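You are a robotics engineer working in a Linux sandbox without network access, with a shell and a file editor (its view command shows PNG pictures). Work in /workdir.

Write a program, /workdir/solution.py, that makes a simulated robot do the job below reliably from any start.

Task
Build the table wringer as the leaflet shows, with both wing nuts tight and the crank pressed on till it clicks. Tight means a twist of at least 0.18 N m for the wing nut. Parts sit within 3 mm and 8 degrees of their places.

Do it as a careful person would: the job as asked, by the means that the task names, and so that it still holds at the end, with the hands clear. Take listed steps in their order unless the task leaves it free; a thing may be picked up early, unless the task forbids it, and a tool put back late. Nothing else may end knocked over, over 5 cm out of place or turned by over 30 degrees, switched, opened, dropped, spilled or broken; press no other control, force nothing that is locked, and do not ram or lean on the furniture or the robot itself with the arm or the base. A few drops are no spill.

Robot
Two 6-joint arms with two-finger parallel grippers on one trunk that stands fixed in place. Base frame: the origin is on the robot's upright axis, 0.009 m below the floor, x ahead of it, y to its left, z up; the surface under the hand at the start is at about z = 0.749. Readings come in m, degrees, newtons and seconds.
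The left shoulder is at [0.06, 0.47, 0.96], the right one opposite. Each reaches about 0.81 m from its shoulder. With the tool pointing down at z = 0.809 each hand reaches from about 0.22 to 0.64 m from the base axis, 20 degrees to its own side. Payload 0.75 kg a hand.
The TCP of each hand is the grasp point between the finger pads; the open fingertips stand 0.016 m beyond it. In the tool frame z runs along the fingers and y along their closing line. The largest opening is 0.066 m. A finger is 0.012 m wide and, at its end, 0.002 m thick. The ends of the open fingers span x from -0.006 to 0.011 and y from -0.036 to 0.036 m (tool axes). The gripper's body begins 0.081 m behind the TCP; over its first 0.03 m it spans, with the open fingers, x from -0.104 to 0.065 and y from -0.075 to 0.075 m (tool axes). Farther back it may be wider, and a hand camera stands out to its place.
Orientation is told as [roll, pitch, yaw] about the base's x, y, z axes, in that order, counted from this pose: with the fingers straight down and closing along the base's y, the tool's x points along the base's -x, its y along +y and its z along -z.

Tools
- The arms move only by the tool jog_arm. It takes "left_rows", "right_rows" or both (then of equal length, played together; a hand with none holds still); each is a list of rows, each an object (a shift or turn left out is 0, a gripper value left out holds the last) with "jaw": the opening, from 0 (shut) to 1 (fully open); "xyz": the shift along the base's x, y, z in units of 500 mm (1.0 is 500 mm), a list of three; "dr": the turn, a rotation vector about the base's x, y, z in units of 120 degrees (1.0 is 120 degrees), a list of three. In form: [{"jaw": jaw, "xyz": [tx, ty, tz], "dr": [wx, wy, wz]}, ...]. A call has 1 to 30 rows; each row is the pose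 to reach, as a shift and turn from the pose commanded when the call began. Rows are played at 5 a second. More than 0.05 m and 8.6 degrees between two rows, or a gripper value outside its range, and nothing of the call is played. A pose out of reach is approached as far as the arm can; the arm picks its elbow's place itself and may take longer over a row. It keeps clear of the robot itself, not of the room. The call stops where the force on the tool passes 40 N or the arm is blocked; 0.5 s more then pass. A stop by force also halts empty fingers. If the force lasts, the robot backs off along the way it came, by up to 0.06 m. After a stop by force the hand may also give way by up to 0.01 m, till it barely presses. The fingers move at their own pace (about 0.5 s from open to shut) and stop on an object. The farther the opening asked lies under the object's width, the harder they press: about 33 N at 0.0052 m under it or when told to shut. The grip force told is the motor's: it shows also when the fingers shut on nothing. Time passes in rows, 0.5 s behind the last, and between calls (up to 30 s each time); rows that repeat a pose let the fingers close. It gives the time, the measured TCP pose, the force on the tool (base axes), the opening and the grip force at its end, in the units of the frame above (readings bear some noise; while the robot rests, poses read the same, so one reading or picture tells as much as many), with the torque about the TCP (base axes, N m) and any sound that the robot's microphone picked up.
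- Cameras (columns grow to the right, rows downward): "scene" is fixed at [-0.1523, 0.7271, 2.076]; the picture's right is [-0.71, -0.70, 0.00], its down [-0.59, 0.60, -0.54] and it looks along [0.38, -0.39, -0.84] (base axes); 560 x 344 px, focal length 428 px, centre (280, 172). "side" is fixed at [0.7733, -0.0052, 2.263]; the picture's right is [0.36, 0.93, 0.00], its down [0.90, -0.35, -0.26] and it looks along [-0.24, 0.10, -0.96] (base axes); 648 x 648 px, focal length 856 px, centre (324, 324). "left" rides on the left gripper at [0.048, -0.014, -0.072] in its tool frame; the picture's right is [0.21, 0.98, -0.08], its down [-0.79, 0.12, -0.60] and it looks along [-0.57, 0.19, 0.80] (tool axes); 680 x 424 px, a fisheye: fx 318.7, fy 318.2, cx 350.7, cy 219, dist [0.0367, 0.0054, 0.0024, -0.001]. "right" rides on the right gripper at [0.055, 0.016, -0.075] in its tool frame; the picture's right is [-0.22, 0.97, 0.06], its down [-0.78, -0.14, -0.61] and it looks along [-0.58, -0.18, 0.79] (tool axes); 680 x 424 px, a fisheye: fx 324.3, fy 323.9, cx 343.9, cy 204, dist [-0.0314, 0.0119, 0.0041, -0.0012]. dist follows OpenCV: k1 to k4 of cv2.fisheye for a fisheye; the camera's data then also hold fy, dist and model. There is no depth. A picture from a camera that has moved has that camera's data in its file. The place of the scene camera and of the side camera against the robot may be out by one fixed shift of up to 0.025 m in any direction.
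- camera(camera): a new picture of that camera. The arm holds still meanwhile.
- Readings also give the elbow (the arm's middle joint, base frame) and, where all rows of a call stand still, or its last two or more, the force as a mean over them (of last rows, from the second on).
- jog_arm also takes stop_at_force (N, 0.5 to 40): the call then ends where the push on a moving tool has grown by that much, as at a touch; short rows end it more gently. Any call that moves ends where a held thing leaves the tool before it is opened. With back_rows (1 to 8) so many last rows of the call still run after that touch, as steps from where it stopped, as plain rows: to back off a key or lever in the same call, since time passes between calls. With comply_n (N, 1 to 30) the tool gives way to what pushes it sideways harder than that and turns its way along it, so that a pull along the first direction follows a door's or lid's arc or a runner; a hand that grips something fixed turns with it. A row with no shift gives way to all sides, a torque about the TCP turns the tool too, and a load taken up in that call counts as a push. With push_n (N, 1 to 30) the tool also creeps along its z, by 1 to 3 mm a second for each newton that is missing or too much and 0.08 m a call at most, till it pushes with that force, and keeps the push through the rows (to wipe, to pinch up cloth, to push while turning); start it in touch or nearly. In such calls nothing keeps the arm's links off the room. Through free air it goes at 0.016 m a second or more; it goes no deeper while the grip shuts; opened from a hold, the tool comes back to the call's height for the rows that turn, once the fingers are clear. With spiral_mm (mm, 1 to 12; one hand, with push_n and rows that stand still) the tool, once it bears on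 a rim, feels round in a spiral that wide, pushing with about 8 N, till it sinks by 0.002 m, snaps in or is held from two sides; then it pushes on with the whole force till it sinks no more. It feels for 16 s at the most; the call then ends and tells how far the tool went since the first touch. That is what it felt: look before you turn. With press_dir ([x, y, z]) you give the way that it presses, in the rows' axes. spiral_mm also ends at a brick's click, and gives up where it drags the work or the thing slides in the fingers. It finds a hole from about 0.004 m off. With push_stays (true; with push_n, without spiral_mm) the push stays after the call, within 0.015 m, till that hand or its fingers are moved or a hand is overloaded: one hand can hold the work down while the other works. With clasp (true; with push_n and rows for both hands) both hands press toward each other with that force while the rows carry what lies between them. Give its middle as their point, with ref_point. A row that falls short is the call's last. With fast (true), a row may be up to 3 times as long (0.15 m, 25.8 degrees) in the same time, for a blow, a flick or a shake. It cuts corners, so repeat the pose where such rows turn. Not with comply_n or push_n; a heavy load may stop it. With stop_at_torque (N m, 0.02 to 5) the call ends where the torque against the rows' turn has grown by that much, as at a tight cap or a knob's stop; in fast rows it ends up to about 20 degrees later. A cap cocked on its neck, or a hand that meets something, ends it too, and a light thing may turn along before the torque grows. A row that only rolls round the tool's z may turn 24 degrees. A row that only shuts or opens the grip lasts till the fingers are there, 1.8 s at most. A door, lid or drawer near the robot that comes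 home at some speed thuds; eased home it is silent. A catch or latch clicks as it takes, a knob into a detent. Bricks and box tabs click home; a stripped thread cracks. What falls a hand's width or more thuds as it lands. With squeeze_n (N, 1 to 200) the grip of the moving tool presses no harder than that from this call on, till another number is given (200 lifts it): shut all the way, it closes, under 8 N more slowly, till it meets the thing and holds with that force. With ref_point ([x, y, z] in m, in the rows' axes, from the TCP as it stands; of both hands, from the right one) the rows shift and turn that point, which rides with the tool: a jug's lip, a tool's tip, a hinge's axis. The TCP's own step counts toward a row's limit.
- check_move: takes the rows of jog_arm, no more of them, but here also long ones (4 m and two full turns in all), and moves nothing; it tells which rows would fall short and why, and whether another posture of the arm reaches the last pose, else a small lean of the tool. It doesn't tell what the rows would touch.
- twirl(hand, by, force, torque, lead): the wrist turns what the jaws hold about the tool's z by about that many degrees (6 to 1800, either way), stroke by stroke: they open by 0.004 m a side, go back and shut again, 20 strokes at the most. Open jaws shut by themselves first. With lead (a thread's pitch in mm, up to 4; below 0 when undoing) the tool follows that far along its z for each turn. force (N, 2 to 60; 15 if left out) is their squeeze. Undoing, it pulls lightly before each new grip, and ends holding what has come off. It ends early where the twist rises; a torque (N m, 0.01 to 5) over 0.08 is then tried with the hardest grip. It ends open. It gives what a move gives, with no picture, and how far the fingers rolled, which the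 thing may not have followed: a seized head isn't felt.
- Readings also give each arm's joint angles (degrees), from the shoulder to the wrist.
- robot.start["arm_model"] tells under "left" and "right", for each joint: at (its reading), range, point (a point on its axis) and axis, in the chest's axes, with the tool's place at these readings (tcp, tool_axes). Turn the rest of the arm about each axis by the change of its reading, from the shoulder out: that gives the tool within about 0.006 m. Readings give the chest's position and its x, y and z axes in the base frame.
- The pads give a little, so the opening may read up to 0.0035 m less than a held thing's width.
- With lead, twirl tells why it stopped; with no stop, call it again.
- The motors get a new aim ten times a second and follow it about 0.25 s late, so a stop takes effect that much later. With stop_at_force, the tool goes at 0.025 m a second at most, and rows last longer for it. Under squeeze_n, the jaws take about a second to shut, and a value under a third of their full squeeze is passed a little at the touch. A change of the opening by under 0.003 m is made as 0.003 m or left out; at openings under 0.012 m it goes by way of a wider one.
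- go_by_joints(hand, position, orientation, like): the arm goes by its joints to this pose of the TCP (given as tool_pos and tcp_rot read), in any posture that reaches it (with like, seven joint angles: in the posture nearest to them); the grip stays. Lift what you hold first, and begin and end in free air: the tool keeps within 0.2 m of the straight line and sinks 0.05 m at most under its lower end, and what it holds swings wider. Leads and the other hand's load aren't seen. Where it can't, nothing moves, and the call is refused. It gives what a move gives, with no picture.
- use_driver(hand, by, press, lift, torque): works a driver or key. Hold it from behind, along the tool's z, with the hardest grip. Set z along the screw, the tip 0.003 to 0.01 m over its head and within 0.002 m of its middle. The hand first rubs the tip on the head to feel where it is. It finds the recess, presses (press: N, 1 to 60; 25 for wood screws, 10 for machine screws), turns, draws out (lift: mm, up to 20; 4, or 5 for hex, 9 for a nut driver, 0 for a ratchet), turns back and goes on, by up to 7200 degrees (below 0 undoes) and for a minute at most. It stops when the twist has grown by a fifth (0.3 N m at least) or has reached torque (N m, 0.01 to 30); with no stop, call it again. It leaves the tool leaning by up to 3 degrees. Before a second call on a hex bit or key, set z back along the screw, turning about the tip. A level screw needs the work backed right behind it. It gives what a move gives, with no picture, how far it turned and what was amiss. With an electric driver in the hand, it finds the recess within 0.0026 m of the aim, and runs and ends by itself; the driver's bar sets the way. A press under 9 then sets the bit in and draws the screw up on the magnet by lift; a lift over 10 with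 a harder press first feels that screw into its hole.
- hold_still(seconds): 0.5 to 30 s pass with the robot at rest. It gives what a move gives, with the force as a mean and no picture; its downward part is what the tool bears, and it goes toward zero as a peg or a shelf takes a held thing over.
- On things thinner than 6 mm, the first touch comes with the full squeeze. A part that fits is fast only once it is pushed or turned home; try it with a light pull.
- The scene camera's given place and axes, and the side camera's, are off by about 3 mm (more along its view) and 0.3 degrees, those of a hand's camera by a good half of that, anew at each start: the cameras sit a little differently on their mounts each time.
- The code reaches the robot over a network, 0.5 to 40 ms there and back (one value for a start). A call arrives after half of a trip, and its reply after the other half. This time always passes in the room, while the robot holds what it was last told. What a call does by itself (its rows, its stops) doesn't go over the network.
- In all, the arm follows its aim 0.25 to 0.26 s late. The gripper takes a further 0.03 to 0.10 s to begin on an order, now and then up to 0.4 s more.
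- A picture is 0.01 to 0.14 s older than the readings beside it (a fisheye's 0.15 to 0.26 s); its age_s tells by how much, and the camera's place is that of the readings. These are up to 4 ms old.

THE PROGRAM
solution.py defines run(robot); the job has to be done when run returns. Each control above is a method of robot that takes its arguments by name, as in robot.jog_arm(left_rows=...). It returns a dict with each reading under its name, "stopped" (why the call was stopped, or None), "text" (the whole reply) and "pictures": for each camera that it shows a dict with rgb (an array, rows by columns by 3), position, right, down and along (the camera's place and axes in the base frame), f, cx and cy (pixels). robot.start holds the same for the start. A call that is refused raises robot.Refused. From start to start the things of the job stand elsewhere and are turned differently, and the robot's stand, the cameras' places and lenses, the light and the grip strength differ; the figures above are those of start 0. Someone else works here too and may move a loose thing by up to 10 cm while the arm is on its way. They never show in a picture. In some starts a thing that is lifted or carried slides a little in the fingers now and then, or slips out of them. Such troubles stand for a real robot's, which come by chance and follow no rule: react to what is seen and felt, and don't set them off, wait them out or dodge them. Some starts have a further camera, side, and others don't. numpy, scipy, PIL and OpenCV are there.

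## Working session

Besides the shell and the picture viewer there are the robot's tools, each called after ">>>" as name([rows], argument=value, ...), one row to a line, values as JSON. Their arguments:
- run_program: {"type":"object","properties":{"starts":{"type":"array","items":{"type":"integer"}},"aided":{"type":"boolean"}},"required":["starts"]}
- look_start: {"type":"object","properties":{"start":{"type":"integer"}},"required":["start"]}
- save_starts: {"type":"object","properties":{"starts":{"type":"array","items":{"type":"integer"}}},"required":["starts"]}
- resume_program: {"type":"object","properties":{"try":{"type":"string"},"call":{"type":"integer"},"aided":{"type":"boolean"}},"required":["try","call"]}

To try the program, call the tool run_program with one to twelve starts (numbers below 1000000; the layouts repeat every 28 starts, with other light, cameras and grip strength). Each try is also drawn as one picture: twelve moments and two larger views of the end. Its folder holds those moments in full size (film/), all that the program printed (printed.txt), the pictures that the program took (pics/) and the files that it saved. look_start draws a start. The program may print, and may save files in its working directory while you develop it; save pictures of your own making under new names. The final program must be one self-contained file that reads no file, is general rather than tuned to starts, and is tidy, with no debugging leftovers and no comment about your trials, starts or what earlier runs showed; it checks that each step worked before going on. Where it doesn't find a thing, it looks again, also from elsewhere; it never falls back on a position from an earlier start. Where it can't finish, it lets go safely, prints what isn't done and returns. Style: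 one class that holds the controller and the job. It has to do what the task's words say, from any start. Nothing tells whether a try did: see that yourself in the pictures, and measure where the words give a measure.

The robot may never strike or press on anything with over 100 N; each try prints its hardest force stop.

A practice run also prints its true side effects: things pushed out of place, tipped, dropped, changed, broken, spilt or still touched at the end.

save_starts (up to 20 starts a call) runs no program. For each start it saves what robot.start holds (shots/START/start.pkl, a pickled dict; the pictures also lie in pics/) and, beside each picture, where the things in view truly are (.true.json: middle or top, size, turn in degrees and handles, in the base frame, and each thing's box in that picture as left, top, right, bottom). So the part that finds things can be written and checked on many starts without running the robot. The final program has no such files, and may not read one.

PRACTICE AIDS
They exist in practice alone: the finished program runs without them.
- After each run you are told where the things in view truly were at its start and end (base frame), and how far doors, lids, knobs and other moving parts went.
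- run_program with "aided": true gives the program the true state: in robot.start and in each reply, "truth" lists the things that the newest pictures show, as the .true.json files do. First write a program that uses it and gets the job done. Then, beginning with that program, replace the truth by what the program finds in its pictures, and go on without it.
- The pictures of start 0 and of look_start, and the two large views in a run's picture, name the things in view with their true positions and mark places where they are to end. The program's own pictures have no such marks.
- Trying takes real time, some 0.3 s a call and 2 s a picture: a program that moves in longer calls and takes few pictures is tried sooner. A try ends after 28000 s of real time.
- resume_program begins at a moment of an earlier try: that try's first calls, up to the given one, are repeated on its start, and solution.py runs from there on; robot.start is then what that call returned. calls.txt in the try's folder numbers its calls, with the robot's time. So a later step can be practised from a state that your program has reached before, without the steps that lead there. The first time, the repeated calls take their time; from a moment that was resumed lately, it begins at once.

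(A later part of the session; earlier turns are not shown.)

>>> run_program(starts=[203,207,208,209,213,215,216], aided=true)

```text
start 203: the program ran to its end; ended at 1534 s after 989 calls; force stops 0; side effects: none; picture: runs/071_start203/film.png
truly, at the start (base frame, m): green wringer frame middle [0.493, 0.04, 0.829], turned 76.0 degrees; white drip pan middle [0.461, 0.312, 0.741], turned -5.0 degrees; wooden bearing block middle [0.554, -0.193, 0.742], turned -88.0 degrees; wooden bearing block middle [0.613, -0.34, 0.742], turned 148.0 degrees; brass pressure block middle [0.623, 0.118, 0.754], turned 114.0 degrees; brass pressure block middle [0.471, -0.398, 0.754], turned 109.0 degrees; red rubber buffer middle [0.29, -0.162, 0.742], turned -115.0 degrees; red rubber buffer middle [0.332, -0.279, 0.742], turned -126.0 degrees; cream drive roller middle [0.354, 0.014, 0.757], turned -4.0 degrees; grey top roller middle [0.288, 0.03, 0.757], turned 176.0 degrees; green top bar middle [0.535, 0.562, 0.739], turned 96.0 degrees; wing nut middle [0.283, 0.271, 0.739], turned -143.0 degrees; wing nut middle [0.387, 0.212, 0.739], turned -38.0 degrees; green wringer crank middle [0.458, -0.238, 0.745], turned -18.0 degrees; wooden roller rest middle [0.323, 0.028, 0.746], turned -94.0 degrees
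truly, at the end (base frame, m): green wringer frame middle [0.49, 0.301, 0.829], turned 46.0 degrees; white drip pan middle [0.492, 0.301, 0.749], turned 46.0 degrees; wooden bearing block middle [0.402, 0.211, 0.798], turned 46.0 degrees; wooden bearing block middle [0.579, 0.391, 0.798], turned -134.0 degrees; brass pressure block middle [0.579, 0.391, 0.869], turned -134.0 degrees; brass pressure block middle [0.403, 0.21, 0.869], turned -134.0 degrees; red rubber buffer middle [0.403, 0.209, 0.891], turned 46.0 degrees; red rubber buffer middle [0.58, 0.39, 0.891], turned 16.0 degrees; cream drive roller middle [0.497, 0.309, 0.809], turned 136.0 degrees; grey top roller middle [0.489, 0.301, 0.846], turned -44.0 degrees; green top bar middle [0.489, 0.3, 0.907], turned 46.0 degrees; wing nut middle [0.387, 0.224, 0.924], turned -134.0 degrees; wing nut middle [0.564, 0.405, 0.924], turned -154.0 degrees; green wringer crank middle [0.619, 0.439, 0.783], turned 136.0 degrees

start 207: the program ran to its end; ended at 1752 s after 1115 calls; force stops 0; side effects: none; picture: runs/071_start207/film.png
truly, at the start (base frame, m): green wringer frame middle [0.521, -0.028, 0.838], turned -92.0 degrees; white drip pan middle [0.443, 0.304, 0.741], turned 28.0 degrees; wooden bearing block middle [0.435, -0.294, 0.742], turned -169.0 degrees; wooden bearing block middle [0.34, -0.292, 0.742], turned -116.0 degrees; brass pressure block middle [0.525, -0.282, 0.756], turned 108.0 degrees; brass pressure block middle [0.332, -0.498, 0.756], turned -99.0 degrees; red rubber buffer middle [0.257, 0.345, 0.742], turned 19.0 degrees; red rubber buffer middle [0.594, -0.261, 0.742], turned -97.0 degrees; cream drive roller middle [0.36, 0.01, 0.759],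 turned -9.0 degrees; grey top roller middle [0.296, 0.019, 0.759], turned 176.0 degrees; green top bar middle [0.44, 0.442, 0.739], turned -174.0 degrees; wing nut middle [0.49, -0.218, 0.739], turned -102.0 degrees; wing nut middle [0.251, 0.399, 0.739], turned 110.0 degrees; green wringer crank middle [0.504, -0.369, 0.745], turned -19.0 degrees; wooden roller rest middle [0.334, 0.016, 0.746], turned -94.0 degrees
truly, at the end (base frame, m): green wringer frame middle [0.467, 0.374, 0.838], turned -92.0 degrees; white drip pan middle [0.468, 0.375, 0.749], turned -92.0 degrees; wooden bearing block middle [0.462, 0.233, 0.804], turned -92.0 degrees; wooden bearing block middle [0.471, 0.513, 0.804], turned -92.0 degrees; brass pressure block middle [0.472, 0.513, 0.883], turned 88.0 degrees; brass pressure block middle [0.464, 0.233, 0.883], turned -92.0 degrees; red rubber buffer middle [0.473, 0.513, 0.907], turned 34.0 degrees; red rubber buffer middle [0.464, 0.234, 0.907], turned 147.0 degrees; cream drive roller middle [0.467, 0.363, 0.816], turned -2.0 degrees; grey top roller middle [0.468, 0.375, 0.857], turned -2.0 degrees; green top bar middle [0.467, 0.373, 0.925], turned -91.0 degrees; wing nut middle [0.494, 0.513, 0.943], turned -113.0 degrees; wing nut middle [0.485, 0.233, 0.943], turned 33.0 degrees; green wringer crank middle [0.465, 0.166, 0.788], turned -2.0 degrees

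start 208: the program ran to its end; ended at 1812 s after 1117 calls; force stops 0; side effects: none; picture: runs/071_start208/film.png
truly, at the start (base frame, m): green wringer frame middle [0.567, 0.266, 0.835], turned 93.0 degrees; white drip pan middle [0.636, 0.558, 0.741], turned 8.0 degrees; wooden bearing block middle [0.507, 0.494, 0.742], turned -73.0 degrees; wooden bearing block middle [0.485, -0.263, 0.742], turned -140.0 degrees; brass pressure block middle [0.36, -0.167, 0.755], turned -86.0 degrees; brass pressure block middle [0.706, 0.199, 0.755], turned 116.0 degrees; red rubber buffer middle [0.577, 0.085, 0.742], turned 102.0 degrees; red rubber buffer middle [0.579, 0.775, 0.742], turned 168.0 degrees; cream drive roller middle [0.441, 0.27, 0.758], turned 3.0 degrees; grey top roller middle [0.369, 0.278, 0.758], turned -177.0 degrees; green top bar middle [0.632, 0.677, 0.739], turned 20.0 degrees; wing nut middle [0.578, -0.191, 0.74], turned 93.0 degrees; wing nut middle [0.395, -0.027, 0.74], turned 16.0 degrees; green wringer crank middle [0.49, -0.017, 0.745], turned 18.0 degrees; wooden roller rest middle [0.406, 0.28, 0.746], turned -87.0 degrees
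truly, at the end (base frame, m): green wringer frame middle [0.531, 0.553, 0.835], turned 86.0 degrees; white drip pan middle [0.531, 0.554, 0.749], turned -95.0 degrees; wooden bearing block middle [0.541, 0.688, 0.802], turned 86.0 degrees; wooden bearing block middle [0.521, 0.419, 0.802], turned 86.0 degrees; brass pressure block middle [0.541, 0.688, 0.878], turned 86.0 degrees; brass pressure block middle [0.52, 0.419, 0.878], turned -94.0 degrees; red rubber buffer middle [0.52, 0.419, 0.901], turned -72.0 degrees; red rubber buffer middle [0.54, 0.687, 0.901], turned -168.0 degrees; cream drive roller middle [0.531, 0.564, 0.814], turned 176.0 degrees; grey top roller middle [0.532, 0.553, 0.853], turned 176.0 degrees; green top bar middle [0.53, 0.553, 0.919], turned 86.0 degrees; wing nut middle [0.499, 0.42, 0.936], turned 81.0 degrees; wing nut middle [0.52, 0.689, 0.936], turned 37.0 degrees; green wringer crank middle [0.542, 0.753, 0.787], turned 176.0 degrees; wooden roller rest middle [0.4, 0.281, 0.746], turned -86.0 degrees

start 209: the program ran to its end; ended at 1321 s after 838 calls; force stops 0; side effects: none; picture: runs/071_start209/film.png
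truly, at the start (base frame, m): green wringer frame middle [0.679, 0.356, 0.855], turned 4.0 degrees; white drip pan middle [0.529, 0.62, 0.758], turned -15.0 degrees; wooden bearing block middle [0.569, 0.228, 0.759], turned 38.0 degrees; wooden bearing block middle [0.38, 0.071, 0.759], turned -30.0 degrees; brass pressure block middle [0.361, -0.003, 0.772], turned 83.0 degrees; brass pressure block middle [0.509, 0.108, 0.772], turned 151.0 degrees; red rubber buffer middle [0.527, -0.093, 0.758], turned 90.0 degrees; red rubber buffer middle [0.392, 0.778, 0.758], turned 157.0 degrees; cream drive roller middle [0.305, 0.369, 0.772], turned -4.0 degrees; grey top roller middle [0.383, 0.374, 0.775], turned -6.0 degrees; green top bar middle [0.583, 0.836, 0.756], turned -77.0 degrees; wing nut middle [0.364, 0.702, 0.756], turned 65.0 degrees; wing nut middle [0.485, -0.121, 0.756], turned 83.0 degrees; green wringer crank middle [0.521, 0.028, 0.762], turned 5.0 degrees; wooden roller rest middle [0.347, 0.39, 0.763], turned -96.0 degrees; wringer leaflet middle [0.726, -0.073, 0.879], turned -90.0 degrees
truly, at the end (base frame, m): green wringer frame middle [0.502, 0.605, 0.855], turned -70.0 degrees; white drip pan middle [0.503, 0.606, 0.766], turned -70.0 degrees; wooden bearing block middle [0.549, 0.472, 0.821], turned 110.0 degrees; wooden bearing block middle [0.455, 0.736, 0.821], turned -70.0 degrees; brass pressure block middle [0.455, 0.736, 0.9], turned 110.0 degrees; brass pressure block middle [0.551, 0.472, 0.9], turned -70.0 degrees; red rubber buffer middle [0.456, 0.736, 0.924], turned 170.0 degrees; red rubber buffer middle [0.552, 0.472, 0.924], turned -10.0 degrees; cream drive roller middle [0.507, 0.593, 0.833], turned 20.0 degrees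; grey top roller middle [0.501, 0.604, 0.874], turned 20.0 degrees; green top bar middle [0.502, 0.603, 0.943], turned -70.0 degrees; wing nut middle [0.571, 0.48, 0.961], turned 79.0 degrees; wing nut middle [0.475, 0.744, 0.961], turned 114.0 degrees; green wringer crank middle [0.575, 0.408, 0.805], turned 20.0 degrees; wooden roller rest middle [0.346, 0.39, 0.763], turned -96.0 degrees; pink conditioner flask middle [0.469, -0.707, 0.819], turned -94.0 degrees

start 213: the program ran to its end; ended at 1461 s after 937 calls; force stops 0; side effects: none; picture: runs/071_start213/film.png
truly, at the start (base frame, m): green wringer frame middle [0.475, 0.173, 0.839], turned -79.0 degrees; white drip pan middle [0.485, 0.397, 0.75], turned 175.0 degrees; wooden bearing block middle [0.421, -0.072, 0.751], turned 50.0 degrees; wooden bearing block middle [0.255, -0.242, 0.751], turned -173.0 degrees; brass pressure block middle [0.588, -0.281, 0.764], turned 12.0 degrees; brass pressure block middle [0.616, 0.014, 0.764], turned 168.0 degrees; red rubber buffer middle [0.514, -0.067, 0.751], turned -93.0 degrees; red rubber buffer middle [0.347, 0.576, 0.751], turned 37.0 degrees; cream drive roller middle [0.329, 0.173, 0.766], turned -4.0 degrees; grey top roller middle [0.262, 0.19, 0.766], turned 176.0 degrees; green top bar middle [0.645, 0.64, 0.749], turned 63.0 degrees; wing nut middle [0.358, 0.412, 0.749], turned 34.0 degrees; wing nut middle [0.616, -0.075, 0.749], turned 136.0 degrees; green wringer crank middle [0.528, -0.15, 0.754], turned 39.0 degrees; wooden roller rest middle [0.297, 0.187, 0.755], turned -94.0 degrees
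truly, at the end (base frame, m): green wringer frame middle [0.499, 0.499, 0.839], turned -90.0 degrees; white drip pan middle [0.5, 0.5, 0.758], turned -90.0 degrees; wooden bearing block middle [0.499, 0.371, 0.808], turned 90.0 degrees; wooden bearing block middle [0.499, 0.626, 0.808], turned -90.0 degrees; brass pressure block middle [0.499, 0.371, 0.88], turned 90.0 degrees; brass pressure block middle [0.499, 0.626, 0.88], turned -90.0 degrees; red rubber buffer middle [0.498, 0.626, 0.901], turned -120.0 degrees; red rubber buffer middle [0.499, 0.371, 0.901], turned 77.0 degrees; cream drive roller middle [0.498, 0.488, 0.819], turned 0.0 degrees; grey top roller middle [0.5, 0.499, 0.857], turned -180.0 degrees; green top bar middle [0.5, 0.498, 0.919], turned -90.0 degrees; wing nut middle [0.519, 0.372, 0.935], turned 135.0 degrees; wing nut middle [0.519, 0.627, 0.935], turned 166.0 degrees; green wringer crank middle [0.501, 0.309, 0.793], turned 0.0 degrees

start 215: the program ran to its end; ended at 1536 s after 967 calls; force stops 0; side effects: none; picture: runs/071_start215/film.png
truly, at the start (base frame, m): green wringer frame middle [0.561, 0.129, 0.833], turned -44.0 degrees; white drip pan middle [0.416, 0.357, 0.741], turned -7.0 degrees; wooden bearing block middle [0.408, -0.429, 0.742], turned 152.0 degrees; wooden bearing block middle [0.337, 0.243, 0.742], turned -59.0 degrees; brass pressure block middle [0.396, 0.113, 0.754], turned 10.0 degrees; brass pressure block middle [0.571, -0.162, 0.754], turned 97.0 degrees; red rubber buffer middle [0.376, 0.265, 0.741], turned -21.0 degrees; red rubber buffer middle [0.288, -0.289, 0.741], turned -152.0 degrees; cream drive roller middle [0.263, 0.016, 0.757], turned 8.0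 degrees; grey top roller middle [0.335, 0.014, 0.757], turned 8.0 degrees; green top bar middle [0.384, 0.511, 0.739], turned 22.0 degrees; wing nut middle [0.426, -0.267, 0.739], turned -171.0 degrees; wing nut middle [0.519, -0.126, 0.739], turned -55.0 degrees; green wringer crank middle [0.578, -0.29, 0.744], turned -7.0 degrees; wooden roller rest middle [0.299, 0.021, 0.746], turned -82.0 degrees
truly, at the end (base frame, m): green wringer frame middle [0.402, 0.412, 0.833], turned -75.0 degrees; white drip pan middle [0.403, 0.412, 0.749], turned -75.0 degrees; wooden bearing block middle [0.437, 0.284, 0.801], turned -75.0 degrees; wooden bearing block middle [0.367, 0.54, 0.801], turned 105.0 degrees; brass pressure block middle [0.367, 0.54, 0.876], turned 105.0 degrees; brass pressure block middle [0.438, 0.284, 0.876], turned -75.0 degrees; red rubber buffer middle [0.438, 0.284, 0.898], turned 136.0 degrees; red rubber buffer middle [0.367, 0.54, 0.898], turned 46.0 degrees; cream drive roller middle [0.405, 0.401, 0.812], turned 16.0 degrees; grey top roller middle [0.403, 0.412, 0.851], turned 16.0 degrees; green top bar middle [0.403, 0.411, 0.916], turned -75.0 degrees; wing nut middle [0.387, 0.545, 0.933], turned 78.0 degrees; wing nut middle [0.458, 0.289, 0.933], turned -141.0 degrees; green wringer crank middle [0.459, 0.222, 0.785], turned 16.0 degrees

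start 216: the program ran to its end; ended at 1626 s after 1052 calls; force stops 0; side effects: none; picture: runs/071_start216/film.png
truly, at the start (base frame, m): green wringer frame middle [0.625, 0.072, 0.834], turned -78.0 degrees; white drip pan middle [0.607, 0.304, 0.745], turned -162.0 degrees; wooden bearing block middle [0.528, 0.549, 0.746], turned -169.0 degrees; wooden bearing block middle [0.618, -0.125, 0.746], turned 109.0 degrees; brass pressure block middle [0.424, -0.208, 0.758], turned 139.0 degrees; brass pressure block middle [0.51, -0.143, 0.758], turned -35.0 degrees; red rubber buffer middle [0.447, 0.414, 0.746], turned -173.0 degrees; red rubber buffer middle [0.463, -0.322, 0.746], turned 8.0 degrees; cream drive roller middle [0.481, 0.07, 0.761], turned -7.0 degrees; grey top roller middle [0.403, 0.076, 0.761], turned 177.0 degrees; green top bar middle [0.753, 0.501, 0.743], turned -87.0 degrees; wing nut middle [0.535, -0.306, 0.744], turned -90.0 degrees; wing nut middle [0.577, -0.162, 0.744], turned 31.0 degrees; green wringer crank middle [0.614, -0.314, 0.749], turned 16.0 degrees; wooden roller rest middle [0.438, 0.075, 0.75], turned -93.0 degrees
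truly, at the end (base frame, m): green wringer frame middle [0.465, 0.46, 0.834], turned -80.0 degrees; white drip pan middle [0.467, 0.459, 0.753], turned 100.0 degrees; wooden bearing block middle [0.488, 0.336, 0.802], turned 100.0 degrees; wooden bearing block middle [0.443, 0.585, 0.802], turned 100.0 degrees; brass pressure block middle [0.487, 0.336, 0.874], turned -80.0 degrees; brass pressure block middle [0.442, 0.585, 0.874], turned -80.0 degrees; red rubber buffer middle [0.487, 0.336, 0.895], turned -22.0 degrees; red rubber buffer middle [0.442, 0.585, 0.895], turned -172.0 degrees; cream drive roller middle [0.468, 0.45, 0.813], turned 10.0 degrees; grey top roller middle [0.464, 0.46, 0.851], turned 10.0 degrees; green top bar middle [0.466, 0.461, 0.912], turned -80.0 degrees; wing nut middle [0.463, 0.588, 0.929], turned -118.0 degrees; wing nut middle [0.507, 0.338, 0.929], turned 7.0 degrees; green wringer crank middle [0.502, 0.275, 0.788], turned 10.0 degrees
```

```bash
cd /workdir/dev; ./sb 071; python fin.py 071; cat fin.py; tail -n 30 ../runs/071_start216/printed.txt | cut -c1-300; ls ../runs/071_start216 | grep -v -E '^v|^ck'
```

```text
== 071_start203
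; 402 <bras1>; 412 STOP the held thing left the t; 412 thud; 412 it has slipped out of the fingers [travel>follow>follow]; 860 <cran1>; 932 snap; 936 <cent>; The wringer is built.; 989 <end>
== 071_start207
; 281 <pan1>; 316 it does not sit right [persist>fit_part]; 925 <cran1>; 1013 snap; 1017 <cent>; The wringer is built.; 1115 <end>
== 071_start208
; 506 <wing1>; 514 it is not held as it should be [fit_part>advance>check_load]; 525 it has moved [fit_part>advance>grasp]; 569 it is nowhere to be seen [persist>fit_part>search_again](+1); 741 <wing-1>; 783 it is not held as it should be [fit_part>advance>check_load]; 821 it sits askew in the fingers [advance>start_nut>check_wings]; 942 <cran1>; 967 STOP the held thing left the t; 967 it has slipped out of the fingers [travel>follow>follow]; 1062 snap; 1066 <cent>; The wringer is built.; 1117 <end>
== 071_start209
; 61 <plac>; 227 STOP the arm was blocked; the ; 678 <cran1>; 773 snap; 777 <cent>; The wringer is built.; 838 <end>
== 071_start213
; 634 <wing-1>; 688 it sits askew in the fingers [advance>start_nut>check_wings]; 798 <cran1>; 878 snap; 882 <cent>; The wringer is built.; 937 <end>
== 071_start215
; 412 <wing1>; 423 STOP the held thing left the t; 423 it has slipped out of the fingers [travel>follow>follow]; 442 it is not held as it should be [fit_part>advance>check_load]; 589 <wing-1>; 604 it is not held as it should be [fit_part>advance>check_load](+1); 628 it has moved [fit_part>advance>grasp]; 639 it is not held as it should be [fit_part>advance>check_load]; 657 STOP the held thing left the t; 657 it has slipped out of the fingers [travel>follow>follow]; 698 it is not held as it should be [advance>start_nut>check_load]; 820 <cran1>; 843 STOP the held thing left the t; 843 it has slipped out of the fingers [withdraw>follow>follow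]; 914 snap; 918 <cent>; The wringer is built.; 967 <end>
== 071_start216
; 67 <plac>; 123 it is not where it was [advance>grasp>see_lying]; 203 STOP the held thing left the t; 203 it has slipped out of the fingers [travel>follow>follow]; 270 <pan1>; 279 STOP the held thing left the t; 279 it has slipped out of the fingers [withdraw>follow>follow]; 297 STOP the held thing left the t; 297 it has slipped out of the fingers [travel>follow>follow]; 403 <crea1>; 405 it has moved [fit_part>advance>grasp]; 655 <wing1>; 696 it sits askew in the fingers [advance>start_nut>check_wings]; 950 <cran1>; 1029 snap; 1033 <cent>; The wringer is built.; 1052 <end>
071_start203 pan 2.3 bea 0.7 bea 0.7 cre 0.9 gre 1.2 bra 2.2 bra 2.8[ 0.4 -1.8 -2.2] buf 1.8 buf 2.5[-0.3 -2.5 -0.3] bar 1.6 win 0.4 win 1.1 cra 0.6
071_start207 pan 1.5 bea 1.5 bea 1.0 cre 1.5 gre 1.6 bra 2.8[ 1.2  1.5 -1.9] bra 2.1 buf 1.5 buf 1.7 bar 1.1 win 1.0 win 0.8 cra 1.7
071_start208 pan 1.0 bea 1.1 bea 0.8 cre 1.3 gre 1.5 bra 2.4[ 0.8  0.  -2.2] bra 2.5[ 0.1  1.  -2.2] buf 1.2 buf 1.3 bar 1.0 win 1.0 win 1.2 cra 1.6
071_start209 pan 2.0 bea 0.9 bea 1.1 cre 0.9 gre 1.4 bra 2.6[ 1.5  1.5 -1.4] bra 1.8 buf 3.1[1.8 2.5 0.2] buf 1.5 bar 2.3 win 1.1 win 1.3 cra 0.3
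071_start213 pan 1.7 bea 0.4 bea 0.6 cre 1.1 gre 1.0 bra 1.7 bra 1.7 buf 1.0 buf 1.5 bar 1.5 win 0.7 win 0.6 cra 1.4
071_start215 pan 1.6 bea 0.2 bea 0.2 cre 0.4 gre 1.1 bra 1.6 bra 1.3 buf 1.1 buf 0.5 bar 1.4 win 0.8 win 0.8 cra 0.9
071_start216 pan 2.4[1.3 1.8 1. ] bea 1.1 bea 0.9 cre 1.6 gre 1.0 bra 1.9 bra 1.7 buf 1.3 buf 1.0 bar 1.4 win 1.0 win 0.7 cra 1.5
# final true errors of all parts: python fin.py 061
from lib import *
TN={'bar':'top bar','pan':'drip','grey roller':'grey top','cream roller':'cream','crank':'crank','buffer':'buffer','brass block':'brass','wing nut':'nut','bearing':'bearing'}
for d in sorted(glob.glob('../runs/%s*'%sys.argv[1])):
    c=pickle.load(open(glob.glob(d+'/ck_end*')[0],'rb')); V,seen=pickle.load(open(d+'/views.pkl','rb'))
    T=[o for _,x in seen[-40:] for o in x]; f=[o for o in T if 'frame' in o['name']][-1]; k=max(f['size'])/.31
    B=[np.array(o['centre']) for o in seen[-1][1] if 'bearing' in o['name']]; h=heading(c['frame'].pose[:3,0])
    if len(B)==2 and abs(wrap(heading(B[0]-B[1])-h,180))<4: h+=wrap(heading(B[0]-B[1])-h,180)
    F=inv(shift(*f['centre'][:2],f['foot_top_z'][0])@rz(h)); K=make_kinds(k); out=[]
    for n in STAGES:
        for e in SIDES[:K[n].count]:
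            p=apply(seat_of(n,e,k),K[n].form.centre); O=[apply(F,np.array(o['centre']))-p for o in T if TN[n] in o['name']][-K[n].count:]
            if not O: out.append(n[:3]+'?'); continue
            o=min(O,key=norm)*1e3
            if n=='crank': o[1:]=0
            out.append('%s %.1f%s'%(n[:3],norm(o),o.round(1) if norm(o)>2.3 else ''))
    print(d[8:],*out)
calls.txt
film
film.png
moves.txt
out.txt
pics
printed.txt
solution.py
```

```bash
cd /workdir/dev; ./lo 071_start208 506 700 'frame frame|twist|boss|lower|Setback|Done' | cut -c1-140 | head -60; ./lo 071_start208 741 830 'frame frame|twist|boss|lower|Setback|Done' | cut -c1-140
```

```text
 0 0 == checkpoint find cpu 0
 506 797 seated bar s55 w46 n180 [-1 0.4 1 -0.1 0 0 ] 
 506 797 SEAT bar [0.9 -0.7 -0.4 0.7 -0.4 -1 ] [-0.1 1 1.3] tilt 0 yaw 86.0 z [0.912, 0.926]
 506 797 == checkpoint wing1 cpu 134
 506 797 LEG wing right cost 13.9 at [391.6 -24.2 743.7] tilt 21 [334.4 -130.7 744.3]
 509 805 lying wing s33 w35 n59 [0.3 -0.3 -0.8 -2.5 -1.8 -2.1] 
 511 807 lying wing s33 w32 n80 [0.5 0.8 -0.6 -2.6 -0.1 0 ] 
 512 808 grasp wing [-0.3 0.3 0.6 0.2 -0.1 0.1] 
 514 811 SETBACK it is not held as it should be [fit_part>advance>check_load]
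 521 825 down wing [4.6 2.7 4.8 0.9 -0.8 -0.4] 
 523 828 LEG wing right cost 8.8 at [360.5 -98.3 743.4] tilt 30 [347.9 41.1 737.7]
 525 833 lying wing s28 w28 n76 [-11.2 -8.1 -0.4 0.1 0.4 29.2] 
 525 833 SETBACK it has moved [fit_part>advance>grasp]
 569 904 SETBACK it is nowhere to be seen [persist>fit_part>search_again]
 616 991 SETBACK it is nowhere to be seen [persist>fit_part>search_again]
 618 998 LEG wing right cost 11.4 at [345.4 -110.2 743.4] tilt 43 [347.9 41.1 736.7]
 621 1005 lying wing s38 w37 n120 [2.1 -2.1 -3.2 0.2 4.7 -1.8] 
 623 1008 lying wing s36 w36 n124 [0.6 -0.7 -1.1 2.5 0 0.6] 
 624 1009 grasp wing [0.1 -0.9 0.4 -0.1 0.2 -0.1] 
 627 1012 load wing s48 w46 n89 [0 0.1 -1.1 -0.4 -0.5 0.1] dw -2.0
 629 1016 load wing s51 w47 n87 [0.2 0 -0.4 -0.3 -0.3 -0.4] dw -2.0
 631 1019 down wing [0.1 0.3 -2.2 0.1 -0.2 0.1] 
 633 1021 LEG wing left cost 0.1 at [347.9 41.1 746.3] tilt 0 seat
 636 1028 lying wing s38 w34 n110 [0.8 -1.3 -0.2 0.5 0.8 -0.5] 
 638 1030 lying wing s37 w32 n121 [0 0.1 -0.5 0 -0.2 0 ] 
 639 1032 grasp wing [-0.1 0.2 -0.5 0 0.2 0 ] 
 642 1034 load wing s45 w43 n88 [-0.7 0 0.2 -0.6 -1.4 -0.1] dw -1.6
 645 1043 load wing s52 w51 n86 [0.1 0 -0.3 -0.1 0.4 0.2] dw -1.6
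 645 1043 lineup wing [1.7 -2.8 10.3 -0.6 -0.3 0 ] 
 647 1045 load wing s52 w52 n87 [0.1 0 -0.1 0.2 0.4 0 ] dw -1.6
 647 1045 lineup wing [-0.3 -0.4 0.8 -1.3 -0.5 0 ] 
 651 1054 load wing s45 w45 n86 [1.7 0 4.9 0.4 0 -0.1] dw -1.6
 651 1054 pulltest 5.0 wing [1.9 -1.2 -5.1 0.4 0.1 0 ] 
 656 1062 nut wing s36 w36 n113 [0.9 1.2 0.4 0 0 50.2] 
The wringer is built.
 0 0 == checkpoint find cpu 0
 741 1205 == checkpoint wing-1 cpu 206
 775 1247 LEG wing right cost 14.9 at [578 -186.7 743.3] tilt 22 [334.4 -130.7 744.3]
 777 1257 lying wing s35 w33 n104 [-0.6 0.4 -1.4 0.2 3.8 1.8] 
 779 1259 lying wing s34 w32 n115 [-0.3 0.4 -0.8 1.2 -0.7 -0.7] 
 781 1262 grasp wing [1.1 -0.3 1.4 0.1 0.2 0 ] 
 783 1264 SETBACK it is not held as it should be [fit_part>advance>check_load]
 790 1271 LEG wing right cost 6.0 at [575.3 -192 746.4] tilt 16 [342.5 31.9 735.5]
 792 1281 lying wing s42 w41 n73 [0 -0.3 -0.3 -0.9 2.2 3.5] 
 794 1283 lying wing s40 w39 n83 [-1.4 -0.4 -0.2 -1.6 5.5 -1.2] 
 796 1286 grasp wing [0 0 -0.1 0.3 0.3 -0.1] 
 799 1289 load wing s44 w42 n87 [-0.6 0.4 1.6 -0.8 0.4 0.7] dw -2.0
 802 1298 load wing s45 w38 n90 [0.1 0.1 -0.6 -0.8 1 0.1] dw -2.0
 804 1301 down wing [0.7 0.9 -0.3 0.3 -0.2 -0.3] 
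 806 1303 LEG wing left cost 0.1 at [342.5 31.9 746.3] tilt 0 seat
 809 1311 lying wing s37 w35 n103 [1.7 -0.6 -0.4 -0.2 0.6 1 ] 
 811 1314 lying wing s39 w36 n119 [-0.2 0.3 -0.5 0.8 0.5 -0.1] 
 813 1316 grasp wing [-1.1 0.6 -2.6 0.4 -0.3 0.1] 
 816 1319 load wing s26 w25 n82 [-0.2 0.4 -1.5 -0.5 -6.2 0.4] dw -3.4
 819 1328 load wing s16 w17 n78 [-1.2 0 -1 -0.4 -4.3 0.1] dw -5.2
 819 1328 lineup wing [0.4 -3.3 16.8 3.4 -1.9 0 ] 
 821 1330 load wing s18 w18 n78 [0.6 0 -1.1 -0.3 -0.8 0 ] dw -5.2
 821 1330 lineup wing [-0.3 0.4 1.5 0.5 0.1 0 ] 
 821 1330 SETBACK it sits askew in the fingers [advance>start_nut>check_wings]
 827 1344 down wing [0.8 -0.8 -0.3 -0.1 -0.3 -0.2] 
 829 1347 LEG wing left cost 0.0 at [471.7 264.8 746.3] tilt 0 seat
The wringer is built.
```

```bash
cd /workdir/dev; ./lo 071_start215 412 500 'frame frame|twist|boss|lower|Setback|Done' | cut -c1-140 | head -30; ./lo 071_start215 589 720 'frame frame|twist|boss|Setback|Done' | cut -c1-140; cat tl nz
```

```text
 0 0 == checkpoint find cpu 0
 412 617 seated bar s63 w61 n199 [0.4 -1.1 0.5 -0.1 0.3 0.2] 
 412 617 SEAT bar [1.1 -0.2 0.6 -0.9 0.3 0.2] [1 -0.3 1.6] tilt 0 yaw -75.0 z [0.909, 0.923]
 412 617 == checkpoint wing1 cpu 86
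 412 617 LEG wing right cost 13.9 at [428.9 -269.4 745.7] tilt 4 [485.7 -429.3 742.4]
 415 623 lying wing s36 w38 n54 [0.6 -1.9 -4.4 -3.6 -1.1 -2.9] 
 417 625 lying wing s36 w36 n87 [0.2 -0.3 -1.4 0.9 3.1 0.2] 
 419 627 grasp wing [-2.8 -0.6 -2.6 -0.1 0.5 -0.2] 
 422 630 load wing s56 w55 n93 [-1.2 -0.1 0.4 0 1.2 -1.2] dw -1.8
 423 633 STOP jog_arm stopped in row 8 (right hand): the held thing left the tool; the commanded pose is now the measured one
 423 633 SETBACK it has slipped out of the fingers [travel>follow>follow]
 433 646 LEG wing right cost 9.3 at [499.2 -372.1 741.4] tilt 31 [378.7 75.2 735.9]
 435 653 lying wing s33 w33 n59 [0.9 0.2 0 -2.3 0.7 -2.2] 
 437 655 lying wing s30 w29 n76 [0.4 -0.2 0.2 -0.3 -1.3 0.4] 
 440 659 grasp wing [0 -0.4 -0.9 -0.2 0.3 0.1] 
 442 662 SETBACK it is not held as it should be [fit_part>advance>check_load]
 445 665 LEG wing right cost 15.4 at [522.3 -129.4 746 ] tilt 3 [485.7 -429.3 742.4]
 447 668 lying wing s34 w35 n63 [0.7 -2.1 -5.8 1.6 -3.7 0.9] 
 449 670 lying wing s31 w28 n107 [0.2 0 -0.7 -0.1 -0.2 0 ] 
 451 673 grasp wing [0.2 -0.5 1 0.1 0 -0.1] 
 454 676 load wing s44 w45 n86 [-0.3 0 0.1 -0.1 -2.1 0.3] dw -1.8
 456 681 load wing s38 w37 n87 [2.1 -0.1 1 0 -1.6 0.7] dw -1.8
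 458 684 down wing [2.3 0.3 -0.9 0.1 -0.5 0.2] 
 460 687 LEG wing right cost 8.8 at [482.8 -419.1 741.4] tilt 30 [378.7 75.2 735.9]
 462 690 lying wing s33 w33 n56 [3.5 -2.1 -1 0.3 0.2 -1.3] 
 464 692 lying wing s38 w39 n72 [-0.2 -0.3 -1.4 1 -1.9 1 ] 
 466 694 grasp wing [0.8 0.9 0.3 -0.1 0.2 0 ] 
 469 697 load wing s48 w49 n50 [-0.9 0 1.6 -0.1 -2.7 -0.2] dw -1.8
 471 701 load wing s43 w42 n62 [0.7 0.2 -2.3 -0.3 1 0.1] dw -1.8
 473 704 down wing [0 0 0.7 0 0.1 -0.2] 
 0 0 == checkpoint find cpu 0
 589 902 == checkpoint wing-1 cpu 106
 596 914 LEG wing right cost 9.0 at [492 -369.3 741.5] tilt 30 [378.7 75.2 735.9]
 598 922 lying wing s36 w37 n61 [7.3 -3.8 -0.4 -1.1 -1 5.5] 
 600 924 lying wing s26 w26 n75 [0.3 0.5 0.2 1.9 -1.6 0.7] 
 602 927 grasp wing [2.2 1 0.7 0.2 0.1 0 ] 
 604 930 SETBACK it is not held as it should be [fit_part>advance>check_load]
 611 937 LEG wing right cost 9.2 at [492.6 -363 741.4] tilt 29 [378.7 75.2 735.9]
 613 942 lying wing s28 w24 n60 [0.2 -2.6 -0.4 5.4 -0.2 5.3] 
 615 944 lying wing s26 w27 n71 [-0.2 0.5 -0.6 2.1 -1 -0.6] 
 617 947 grasp wing [1.5 -1.6 1 -0.3 -0.3 -0.5] 
 619 950 SETBACK it is not held as it should be [fit_part>advance>check_load]
 624 960 down wing [2.9 2.9 0.3 0.2 -0.7 -0.1] 
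 626 963 LEG wing right cost 8.9 at [513.7 -359.1 741.4] tilt 30 [378.7 75.2 735.9]
 628 965 lying wing s37 w34 n64 [2.7 0.3 -0.6 4.4 -1.1 35.8] 
 628 965 SETBACK it has moved [fit_part>advance>grasp]
 630 969 LEG wing right cost 13.9 at [514 -364.7 741.4] tilt 4 [485.7 -429.3 742.4]
 632 974 lying wing s36 w35 n61 [0.5 -1.3 -0.9 7.5 0.7 1.7] 
 634 976 lying wing s33 w32 n103 [1.1 0.2 -1.6 2.2 2 1.2] 
 637 979 grasp wing [1.5 -1.2 2.8 0.3 -0.2 -0.4] 
 639 982 SETBACK it is not held as it should be [fit_part>advance>check_load]
 645 990 down wing [1.6 -1 2.1 0 -0.5 0.2] 
 647 993 LEG wing right cost 8.9 at [513.7 -359.1 741.4] tilt 30 [378.7 75.2 735.9]
 649 998 lying wing s40 w38 n56 [-7.4 -5.9 -1 4 -2.8 -5 ] 
 651 1000 lying wing s41 w42 n65 [0.3 -0.2 -1.2 -0.6 2 -0.1] 
 653 1003 grasp wing [0.7 -0.2 0.2 0.2 -0.2 0 ] 
 656 1006 load wing s48 w46 n63 [-0.8 0.4 -0.1 0.3 -0.3 -1.1] dw -1.8
 657 1008 STOP jog_arm stopped in row 5 (right hand): the held thing left the tool; the commanded pose is now the measured one
 657 1008 SETBACK it has slipped out of the fingers [travel>follow>follow]
 665 1016 LEG wing right cost 8.5 at [477.7 -339.9 741.4] tilt 41 [382.8 63 734.9]
 667 1024 lying wing s40 w40 n108 [0.4 1.4 -1.3 0.1 3.2 -0.5] 
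 669 1026 lying wing s45 w41 n117 [0.5 -0.6 -0.5 0.6 0.1 0.5] 
 671 1028 grasp wing [-0.3 -0.4 -0.8 -0.3 0.2 -0.1] 
 674 1032 load wing s54 w47 n95 [-0.1 0.1 0.2 -0.6 0.6 -0.7] dw -1.8
 676 1038 load wing s52 w52 n95 [0.1 -0.1 -0.1 -0.4 -0.3 -0.4] dw -1.8
 678 1042 down wing [0.8 0.1 -0.2 -0.1 -0.1 0.1] 
 680 1044 LEG wing left cost 0.1 at [382.8 63 744.3] tilt 0 seat
 683 1052 lying wing s42 w44 n94 [3.5 -0.7 -0.4 -1.1 -0.2 0 ] 
 685 1055 lying wing s46 w43 n114 [-0.2 0.4 -0.6 1 0.6 -0.3] 
 687 1057 grasp wing [-0.7 2.1 -4.2 0.2 0 0.1] 
 690 1060 load wing s50 w46 n83 [0.2 0.7 -0.6 -1.1 0 1.3] dw -2.6
 693 1070 load wing s36 w36 n82 [-0.3 0.3 -0.4 -0.5 -0.9 0.8] dw -3.1
 693 1070 lineup wing [-0.2 -0.2 16.5 -0.3 -1 0 ] 
 695 1072 load wing s37 w35 n81 [-0.1 0.1 0 -0.6 0 0.2] dw -3.1
 695 1072 lineup wing [1.2 -0.1 0 -0.2 -0.7 0 ] 
 696 1075 lower 4 wing [1.3 1.9 2.2 0.6 0.2 0.1] 
 698 1082 SETBACK it is not held as it should be [advance>start_nut>check_load]
 704 1094 down wing [0 -0.2 -1.5 0 0.3 -0.1] 
 706 1096 LEG wing left cost 0.0 at [456.5 664.3 744.3] tilt 0 seat
 708 1098 lying wing s40 w40 n101 [-2.3 10.5 0.1 -1.8 -0.3 3.2] 
 710 1100 lying wing s42 w41 n115 [0.5 0.7 -0.1 0.4 -0.3 0.2] 
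 713 1104 grasp wing [-2.2 -0.5 -2.4 -0.2 0.4 -0.1] 
 716 1106 load wing s55 w52 n92 [0.2 0.2 0.3 -0.5 0.2 0.1] dw -1.8
 718 1112 load wing s48 w49 n93 [0 0 0 -0.3 0.5 0.1] dw -1.8
 718 1112 lineup wing [-0.4 -2.5 12 1.5 -1.3 0 ] 
The wringer is built.
#!/usr/bin/env python
import sys,cv2,glob,numpy as np
d=sorted(glob.glob('/workdir/runs/'+sys.argv[1]))[-1]; ims=[]
for n in sys.argv[2:]:
    im=cv2.imread(d+'/v%04d.jpg'%int(n)); cv2.putText(im,n,(10,40),0,1.2,(255,255,255),3); ims.append(im)
c=1 if len(ims)==1 else 2 if len(ims)<=6 else 3
while len(ims)%c: ims.append(ims[0]*0)
im=np.vstack([np.hstack(ims[i:i+c]) for i in range(0,len(ims),c)]); s=min(1,1300/im.shape[1])
cv2.imwrite('/tmp/t.jpg',cv2.resize(im,None,fx=s,fy=s,interpolation=cv2.INTER_AREA),[1,88])
#!/usr/bin/env python3
# nz RUN from to : true nut poses over seat, when they change
import sys,pickle,numpy as np
sys.path.insert(0,'/workdir/dev')
from lib import *
class U(pickle.Unpickler):
    def find_class(s,m,n): return Record if n in('Record','SimpleNamespace') else super().find_class(m,n)
V,S=U(open('/workdir/runs/%s/views.pkl'%sys.argv[1],'rb')).load(); a,b=map(int,sys.argv[2:4]); nm=sys.argv[4] if len(sys.argv)>4 else 'nut'; last=[]; bar=None
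for n,T in S:
    for o in T:
        if 'top bar' in o['name']: bar=o['foot_top_z'][1]
    if not a<=n<=b: continue
    for o in T:
        if nm in o['name']:
            k=(tuple(o['centre']),o['yaw'],o['tilt'])
            if k not in last: print(n,(np.array(o['centre'])*1e3).astype(int),'yaw',o['yaw'],'tilt',o['tilt'],'foot %.0f'%((o['foot_top_z'][0]-bar)*1e3)); last.append(k)
```

```bash
cd /workdir/dev; sed -n 20,50p lib.py; ./nz 071_start208 0 790; echo; ./nz 071_start215 412 680; grep -E '^ *(44[0-2]|60[2-4]|61[7-9]|63[7-9])\b' ../runs/071_start215/calls.txt | cut -c1-200
```

```text
def loadrun(pat,ck='end'):
    d=sorted(glob.glob('/workdir/runs/'+pat))[-1]; J=WringerJob.__new__(WringerJob); J.__dict__.update(pickle.load(open(sorted(glob.glob(d+'/ck_%s*'%ck))[-1],'rb')))
    V,seen=pickle.load(open(d+'/views.pkl','rb')); J.dir=d
    for h in HANDS:
        F=sorted(glob.glob(d+'/pics/*%s*.png'%h),key=lambda f:[int(a) for a in re.findall(r'\d+',os.path.basename(f))]); W=[v for v in V if v.hand==h]
        for v,f in zip(W,F[len(F)-len(W):]): v.file=f
    J.kinds=make_kinds(J.scale); WringerJob.trace=lambda *a:None
    for t in J.things:
        if t.kind.name in STAGES or t is J.frame: t.kind=J.kinds[t.kind.name]
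    return J,V,seen
def dev(J,v):
    if v.rgb is None: v.rgb=np.ascontiguousarray(cv2.imread(v.file)[...,::-1])
    return J.develop(v)
def topview(J,S,st=.003):
    x,y=np.mgrid[.95:.12:-st,1.0:-.75:-st]; im=np.ascontiguousarray((np.exp(mosaic(S,np.dstack([x,y,0*x+J.table]))[0])-8).astype(np.uint8)[...,::-1]); px=lambda p:(round((1.0-p[1])/st),round((.95-p[0])/st))
    cv2.polylines(im,[np.array([px(apply(J.plot,[a*.35,b*.7,0])) for a,b in((1,1),(1,-1),(-1,-1),(-1,1))])],True,(0,0,255),1)
    for t in J.things:
        if t.pose is not None:
            cv2.polylines(im,[cv2.convexHull(np.array([px(p) for p in corners_of(t)]))],True,(255,0,255),1)
            if getattr(t.kind,'small',0): cv2.putText(im,t.kind.name[:2],px(middle(t)+[0,-.025,0]),0,.4,(255,0,0),1)
    return im
PAL=np.float32([(0,0,0),(90,90,90),(0,200,0),(255,0,255),(20,70,130),(0,220,255),(0,0,255),(200,255,200),(255,120,0),(255,255,255),(60,0,0)])
def oddsim(v): return np.clip(v.odds/255.@PAL,0,255).astype(np.uint8)
0 [ 578 -191  740] yaw 93.0 tilt 90 foot -14
0 [395 -27 740] yaw 16.0 tilt 90 foot -14
513 [396 -31 745] yaw -121.0 tilt 65 foot -202
514 [393 -28 782] yaw -76.0 tilt 76 foot -165
517 [ 364 -103  778] yaw 26.0 tilt 77 foot -168
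518 [ 364 -103  772] yaw 26.0 tilt 77 foot -174
519 [ 362 -103  756] yaw 25.0 tilt 77 foot -190
520 [ 365 -101  749] yaw 30.0 tilt 77 foot -197
521 [ 366 -101  749] yaw 32.0 tilt 76 foot -197
522 [ 348 -115  740] yaw 58.0 tilt 90 foot -194
523 [ 348 -115  740] yaw 148.0 tilt 90 foot -193
625 [ 348 -115  740] yaw -174.0 tilt 90 foot -194
626 [ 348 -116  780] yaw 7.0 tilt 90 foot -153
627 [ 348 -116  780] yaw 9.0 tilt 90 foot -153
628 [351  39 773] yaw -85.0 tilt 11 foot -165
629 [352  39 773] yaw -85.0 tilt 11 foot -165
630 [350  40 758] yaw -85.0 tilt 11 foot -180
631 [351  40 744] yaw -85.0 tilt 10 foot -194
632 [351  38 743] yaw -86.0 tilt 0 foot -193
640 [351  37 743] yaw -86.0 tilt 0 foot -194
641 [349  39 782] yaw -86.0 tilt 1 foot -154
643 [ 523  689 1065] yaw 174.0 tilt 1 foot 128
644 [522 689 965] yaw 175.0 tilt 1 foot 28
646 [519 687 955] yaw 176.0 tilt 2 foot 18
648 [520 689 943] yaw 176.0 tilt 0 foot 6
649 [520 689 942] yaw -134.0 tilt 0 foot 5
660 [520 689 942] yaw -179.0 tilt 0 foot 5
661 [520 689 942] yaw 137.0 tilt 0 foot 5
662 [520 689 941] yaw 92.0 tilt 0 foot 5
663 [520 689 941] yaw 46.0 tilt 0 foot 5
667 [520 689 941] yaw 2.0 tilt 0 foot 5
668 [520 689 941] yaw -43.0 tilt 0 foot 5
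669 [520 689 941] yaw -88.0 tilt 0 foot 5
670 [520 689 941] yaw -134.0 tilt 0 foot 4
673 [520 689 941] yaw -133.0 tilt 0 foot 4
674 [520 689 941] yaw -178.0 tilt 0 foot 4
675 [520 689 941] yaw 137.0 tilt 0 foot 4
677 [520 689 940] yaw 47.0 tilt 0 foot 4
681 [520 689 940] yaw 2.0 tilt 0 foot 4
682 [520 689 940] yaw -43.0 tilt 0 foot 4
683 [520 689 940] yaw -88.0 tilt 0 foot 4
684 [520 689 940] yaw -133.0 tilt 0 foot 3
688 [520 689 940] yaw -178.0 tilt 0 foot 3
689 [520 689 940] yaw 137.0 tilt 0 foot 3
690 [520 689 940] yaw 92.0 tilt 0 foot 3
691 [520 689 939] yaw 47.0 tilt 0 foot 3
695 [520 689 939] yaw 2.0 tilt 0 foot 3
696 [520 689 939] yaw -43.0 tilt 0 foot 3
697 [520 689 939] yaw -88.0 tilt 0 foot 3
698 [520 689 939] yaw -133.0 tilt 0 foot 2
702 [520 689 939] yaw -178.0 tilt 0 foot 2
703 [520 689 939] yaw 137.0 tilt 0 foot 2
704 [520 689 939] yaw 92.0 tilt 0 foot 2
705 [520 689 938] yaw 47.0 tilt 0 foot 2
709 [520 689 938] yaw 2.0 tilt 0 foot 2
710 [520 689 938] yaw -43.0 tilt 0 foot 2
711 [520 689 938] yaw -88.0 tilt 0 foot 2
712 [520 689 938] yaw -133.0 tilt 0 foot 1
716 [520 689 938] yaw -178.0 tilt 0 foot 1
717 [520 689 938] yaw 137.0 tilt 0 foot 1
718 [520 689 938] yaw 92.0 tilt 0 foot 1
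719 [520 689 937] yaw 47.0 tilt 0 foot 1
723 [520 689 937] yaw 2.0 tilt 0 foot 1
724 [520 689 937] yaw -43.0 tilt 0 foot 1
725 [520 689 937] yaw -88.0 tilt 0 foot 1
726 [520 689 937] yaw -133.0 tilt 0 foot 0
729 [520 689 937] yaw -134.0 tilt 0 foot 0
730 [520 689 937] yaw -178.0 tilt 0 foot 0
731 [520 689 937] yaw 137.0 tilt 0 foot 0
732 [520 689 937] yaw 92.0 tilt 0 foot 0
733 [520 689 936] yaw 51.0 tilt 0 foot 0
734 [520 689 936] yaw 46.0 tilt 0 foot 0
738 [520 689 936] yaw 44.0 tilt 0 foot 0
739 [520 689 936] yaw 37.0 tilt 0 foot 0
740 [520 689 936] yaw 36.0 tilt 0 foot 0
782 [ 580 -191  740] yaw 128.0 tilt 90 foot -194
783 [ 574 -195  752] yaw -89.0 tilt 19 foot -190
784 [ 576 -196  743] yaw -84.0 tilt 0 foot -193

412 [ 426 -267  739] yaw -171.0 tilt 90 foot -191
412 [ 519 -126  739] yaw -55.0 tilt 90 foot -191
420 [ 426 -268  739] yaw -102.0 tilt 90 foot -191
421 [ 427 -269  783] yaw 66.0 tilt 90 foot -147
422 [ 427 -269  784] yaw 61.0 tilt 90 foot -147
423 [ 496 -367  739] yaw 152.0 tilt 120 foot -196
441 [ 496 -367  739] yaw 154.0 tilt 120 foot -196
452 [ 518 -126  739] yaw -85.0 tilt 90 foot -191
453 [ 521 -126  784] yaw -158.0 tilt 90 foot -146
454 [ 521 -126  784] yaw -159.0 tilt 90 foot -146
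455 [ 483 -419  773] yaw 126.0 tilt 95 foot -159
457 [ 480 -416  756] yaw 121.0 tilt 96 foot -176
458 [ 483 -416  742] yaw 122.0 tilt 96 foot -190
459 [ 484 -418  739] yaw 107.0 tilt 90 foot -191
467 [ 485 -418  739] yaw -140.0 tilt 90 foot -191
468 [ 482 -418  781] yaw 45.0 tilt 90 foot -149
469 [ 482 -418  781] yaw 27.0 tilt 90 foot -149
470 [372  80 768] yaw -79.0 tilt 17 foot -167
472 [373  81 754] yaw -79.0 tilt 17 foot -181
473 [372  82 744] yaw -79.0 tilt 15 foot -191
474 [373  78 742] yaw -78.0 tilt 0 foot -191
482 [374  78 742] yaw -78.0 tilt 0 foot -191
483 [374  79 784] yaw -78.0 tilt 1 foot -150
484 [374  78 784] yaw -78.0 tilt 1 foot -149
485 [458 292 963] yaw 130.0 tilt 2 foot 30
487 [458 289 943] yaw 130.0 tilt 0 foot 10
488 [457 288 947] yaw 130.0 tilt 1 foot 14
490 [458 289 940] yaw 130.0 tilt 0 foot 6
491 [458 289 939] yaw -179.0 tilt 0 foot 5
502 [458 289 939] yaw 136.0 tilt 0 foot 5
503 [458 289 938] yaw 91.0 tilt 0 foot 5
504 [458 289 938] yaw 47.0 tilt 0 foot 5
505 [458 289 938] yaw 1.0 tilt 0 foot 5
508 [458 289 938] yaw 2.0 tilt 0 foot 5
509 [458 289 938] yaw -43.0 tilt 0 foot 5
510 [458 289 938] yaw -88.0 tilt 0 foot 5
511 [458 289 938] yaw -133.0 tilt 0 foot 4
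512 [458 289 938] yaw -178.0 tilt 0 foot 4
516 [458 289 938] yaw 137.0 tilt 0 foot 4
517 [458 289 937] yaw 92.0 tilt 0 foot 4
518 [458 289 937] yaw 47.0 tilt 0 foot 4
519 [458 289 937] yaw 2.0 tilt 0 foot 4
522 [459 289 937] yaw 2.0 tilt 0 foot 4
523 [459 289 937] yaw -43.0 tilt 0 foot 4
524 [459 289 937] yaw -88.0 tilt 0 foot 4
525 [459 289 937] yaw -133.0 tilt 0 foot 4
526 [458 289 937] yaw -178.0 tilt 0 foot 3
529 [459 289 937] yaw -178.0 tilt 0 foot 3
530 [459 289 937] yaw 137.0 tilt 0 foot 3
531 [459 289 936] yaw 92.0 tilt 0 foot 3
532 [459 289 936] yaw 47.0 tilt 0 foot 3
533 [458 289 936] yaw 2.0 tilt 0 foot 3
534 [459 289 936] yaw 2.0 tilt 0 foot 3
537 [459 289 936] yaw -43.0 tilt 0 foot 3
538 [459 289 936] yaw -88.0 tilt 0 foot 3
539 [459 289 936] yaw -134.0 tilt 0 foot 3
540 [459 289 936] yaw -179.0 tilt 0 foot 2
544 [459 289 936] yaw 137.0 tilt 0 foot 2
545 [459 289 936] yaw 91.0 tilt 0 foot 2
546 [459 289 935] yaw 47.0 tilt 0 foot 2
547 [459 289 935] yaw 2.0 tilt 0 foot 2
551 [459 289 935] yaw -43.0 tilt 0 foot 2
552 [459 289 935] yaw -88.0 tilt 0 foot 2
553 [459 289 935] yaw -133.0 tilt 0 foot 2
554 [459 289 935] yaw -178.0 tilt 0 foot 1
558 [459 289 935] yaw 137.0 tilt 0 foot 1
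559 [459 289 935] yaw 92.0 tilt 0 foot 1
560 [459 289 934] yaw 47.0 tilt 0 foot 1
561 [459 289 934] yaw 1.0 tilt 0 foot 1
565 [459 289 934] yaw -43.0 tilt 0 foot 1
566 [459 289 934] yaw -88.0 tilt 0 foot 1
567 [459 289 934] yaw -133.0 tilt 0 foot 1
568 [459 289 934] yaw -178.0 tilt 0 foot 0
572 [459 289 934] yaw 137.0 tilt 0 foot 0
573 [459 289 934] yaw 92.0 tilt 0 foot 0
574 [459 289 933] yaw 47.0 tilt 0 foot 0
575 [459 289 933] yaw 2.0 tilt 0 foot 0
579 [459 289 933] yaw -43.0 tilt 0 foot 0
580 [459 289 933] yaw -88.0 tilt 0 foot 0
581 [459 289 933] yaw -123.0 tilt 0 foot 0
585 [459 289 933] yaw -129.0 tilt 0 foot 0
586 [459 289 933] yaw -136.0 tilt 0 foot 0
587 [459 289 933] yaw -142.0 tilt 0 foot 0
603 [ 490 -359  739] yaw 162.0 tilt 90 foot -191
618 [ 489 -358  739] yaw -140.0 tilt 90 foot -191
619 [ 486 -351  780] yaw -46.0 tilt 73 foot -160
620 [ 486 -351  781] yaw -46.0 tilt 73 foot -159
622 [ 511 -363  769] yaw 101.0 tilt 76 foot -172
623 [ 511 -365  751] yaw 101.0 tilt 76 foot -189
624 [ 514 -364  743] yaw 131.0 tilt 70 foot -196
625 [ 512 -361  739] yaw -2.0 tilt 90 foot -191
638 [ 512 -359  743] yaw -125.0 tilt 74 foot -199
639 [ 513 -361  786] yaw -113.0 tilt 77 foot -157
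642 [ 510 -355  769] yaw -146.0 tilt 84 foot -174
643 [ 514 -353  760] yaw -146.0 tilt 84 foot -183
644 [ 512 -355  747] yaw -146.0 tilt 82 foot -196
645 [ 513 -355  747] yaw -146.0 tilt 81 foot -196
646 [ 504 -361  739] yaw -90.0 tilt 90 foot -191
647 [ 504 -361  739] yaw -43.0 tilt 90 foot -191
654 [ 504 -360  739] yaw -144.0 tilt 90 foot -191
655 [ 504 -361  783] yaw -46.0 tilt 90 foot -147
656 [ 504 -361  784] yaw -47.0 tilt 90 foot -146
657 [ 475 -335  739] yaw -35.0 tilt 90 foot -191
672 [ 474 -336  739] yaw 110.0 tilt 90 foot -191
673 [ 474 -339  784] yaw -93.0 tilt 90 foot -146
674 [ 474 -339  784] yaw -94.0 tilt 90 foot -146
675 [378  68 767] yaw 20.0 tilt 11 foot -168
676 [379  69 767] yaw 20.0 tilt 11 foot -168
677 [380  68 757] yaw 19.0 tilt 11 foot -178
678 [380  67 743] yaw 20.0 tilt 10 foot -191
679 [378  67 742] yaw 19.0 tilt 0 foot -191
440 658.8 s jog_arm
441 660.1 s jog_arm
442 661.5 s jog_arm
602 926.8 s jog_arm
603 928.3 s jog_arm
604 929.7 s jog_arm
617 946.9 s jog_arm
618 948.1 s jog_arm
619 949.5 s jog_arm
637 979.2 s jog_arm
638 980.4 s jog_arm
639 982.0 s jog_arm
```

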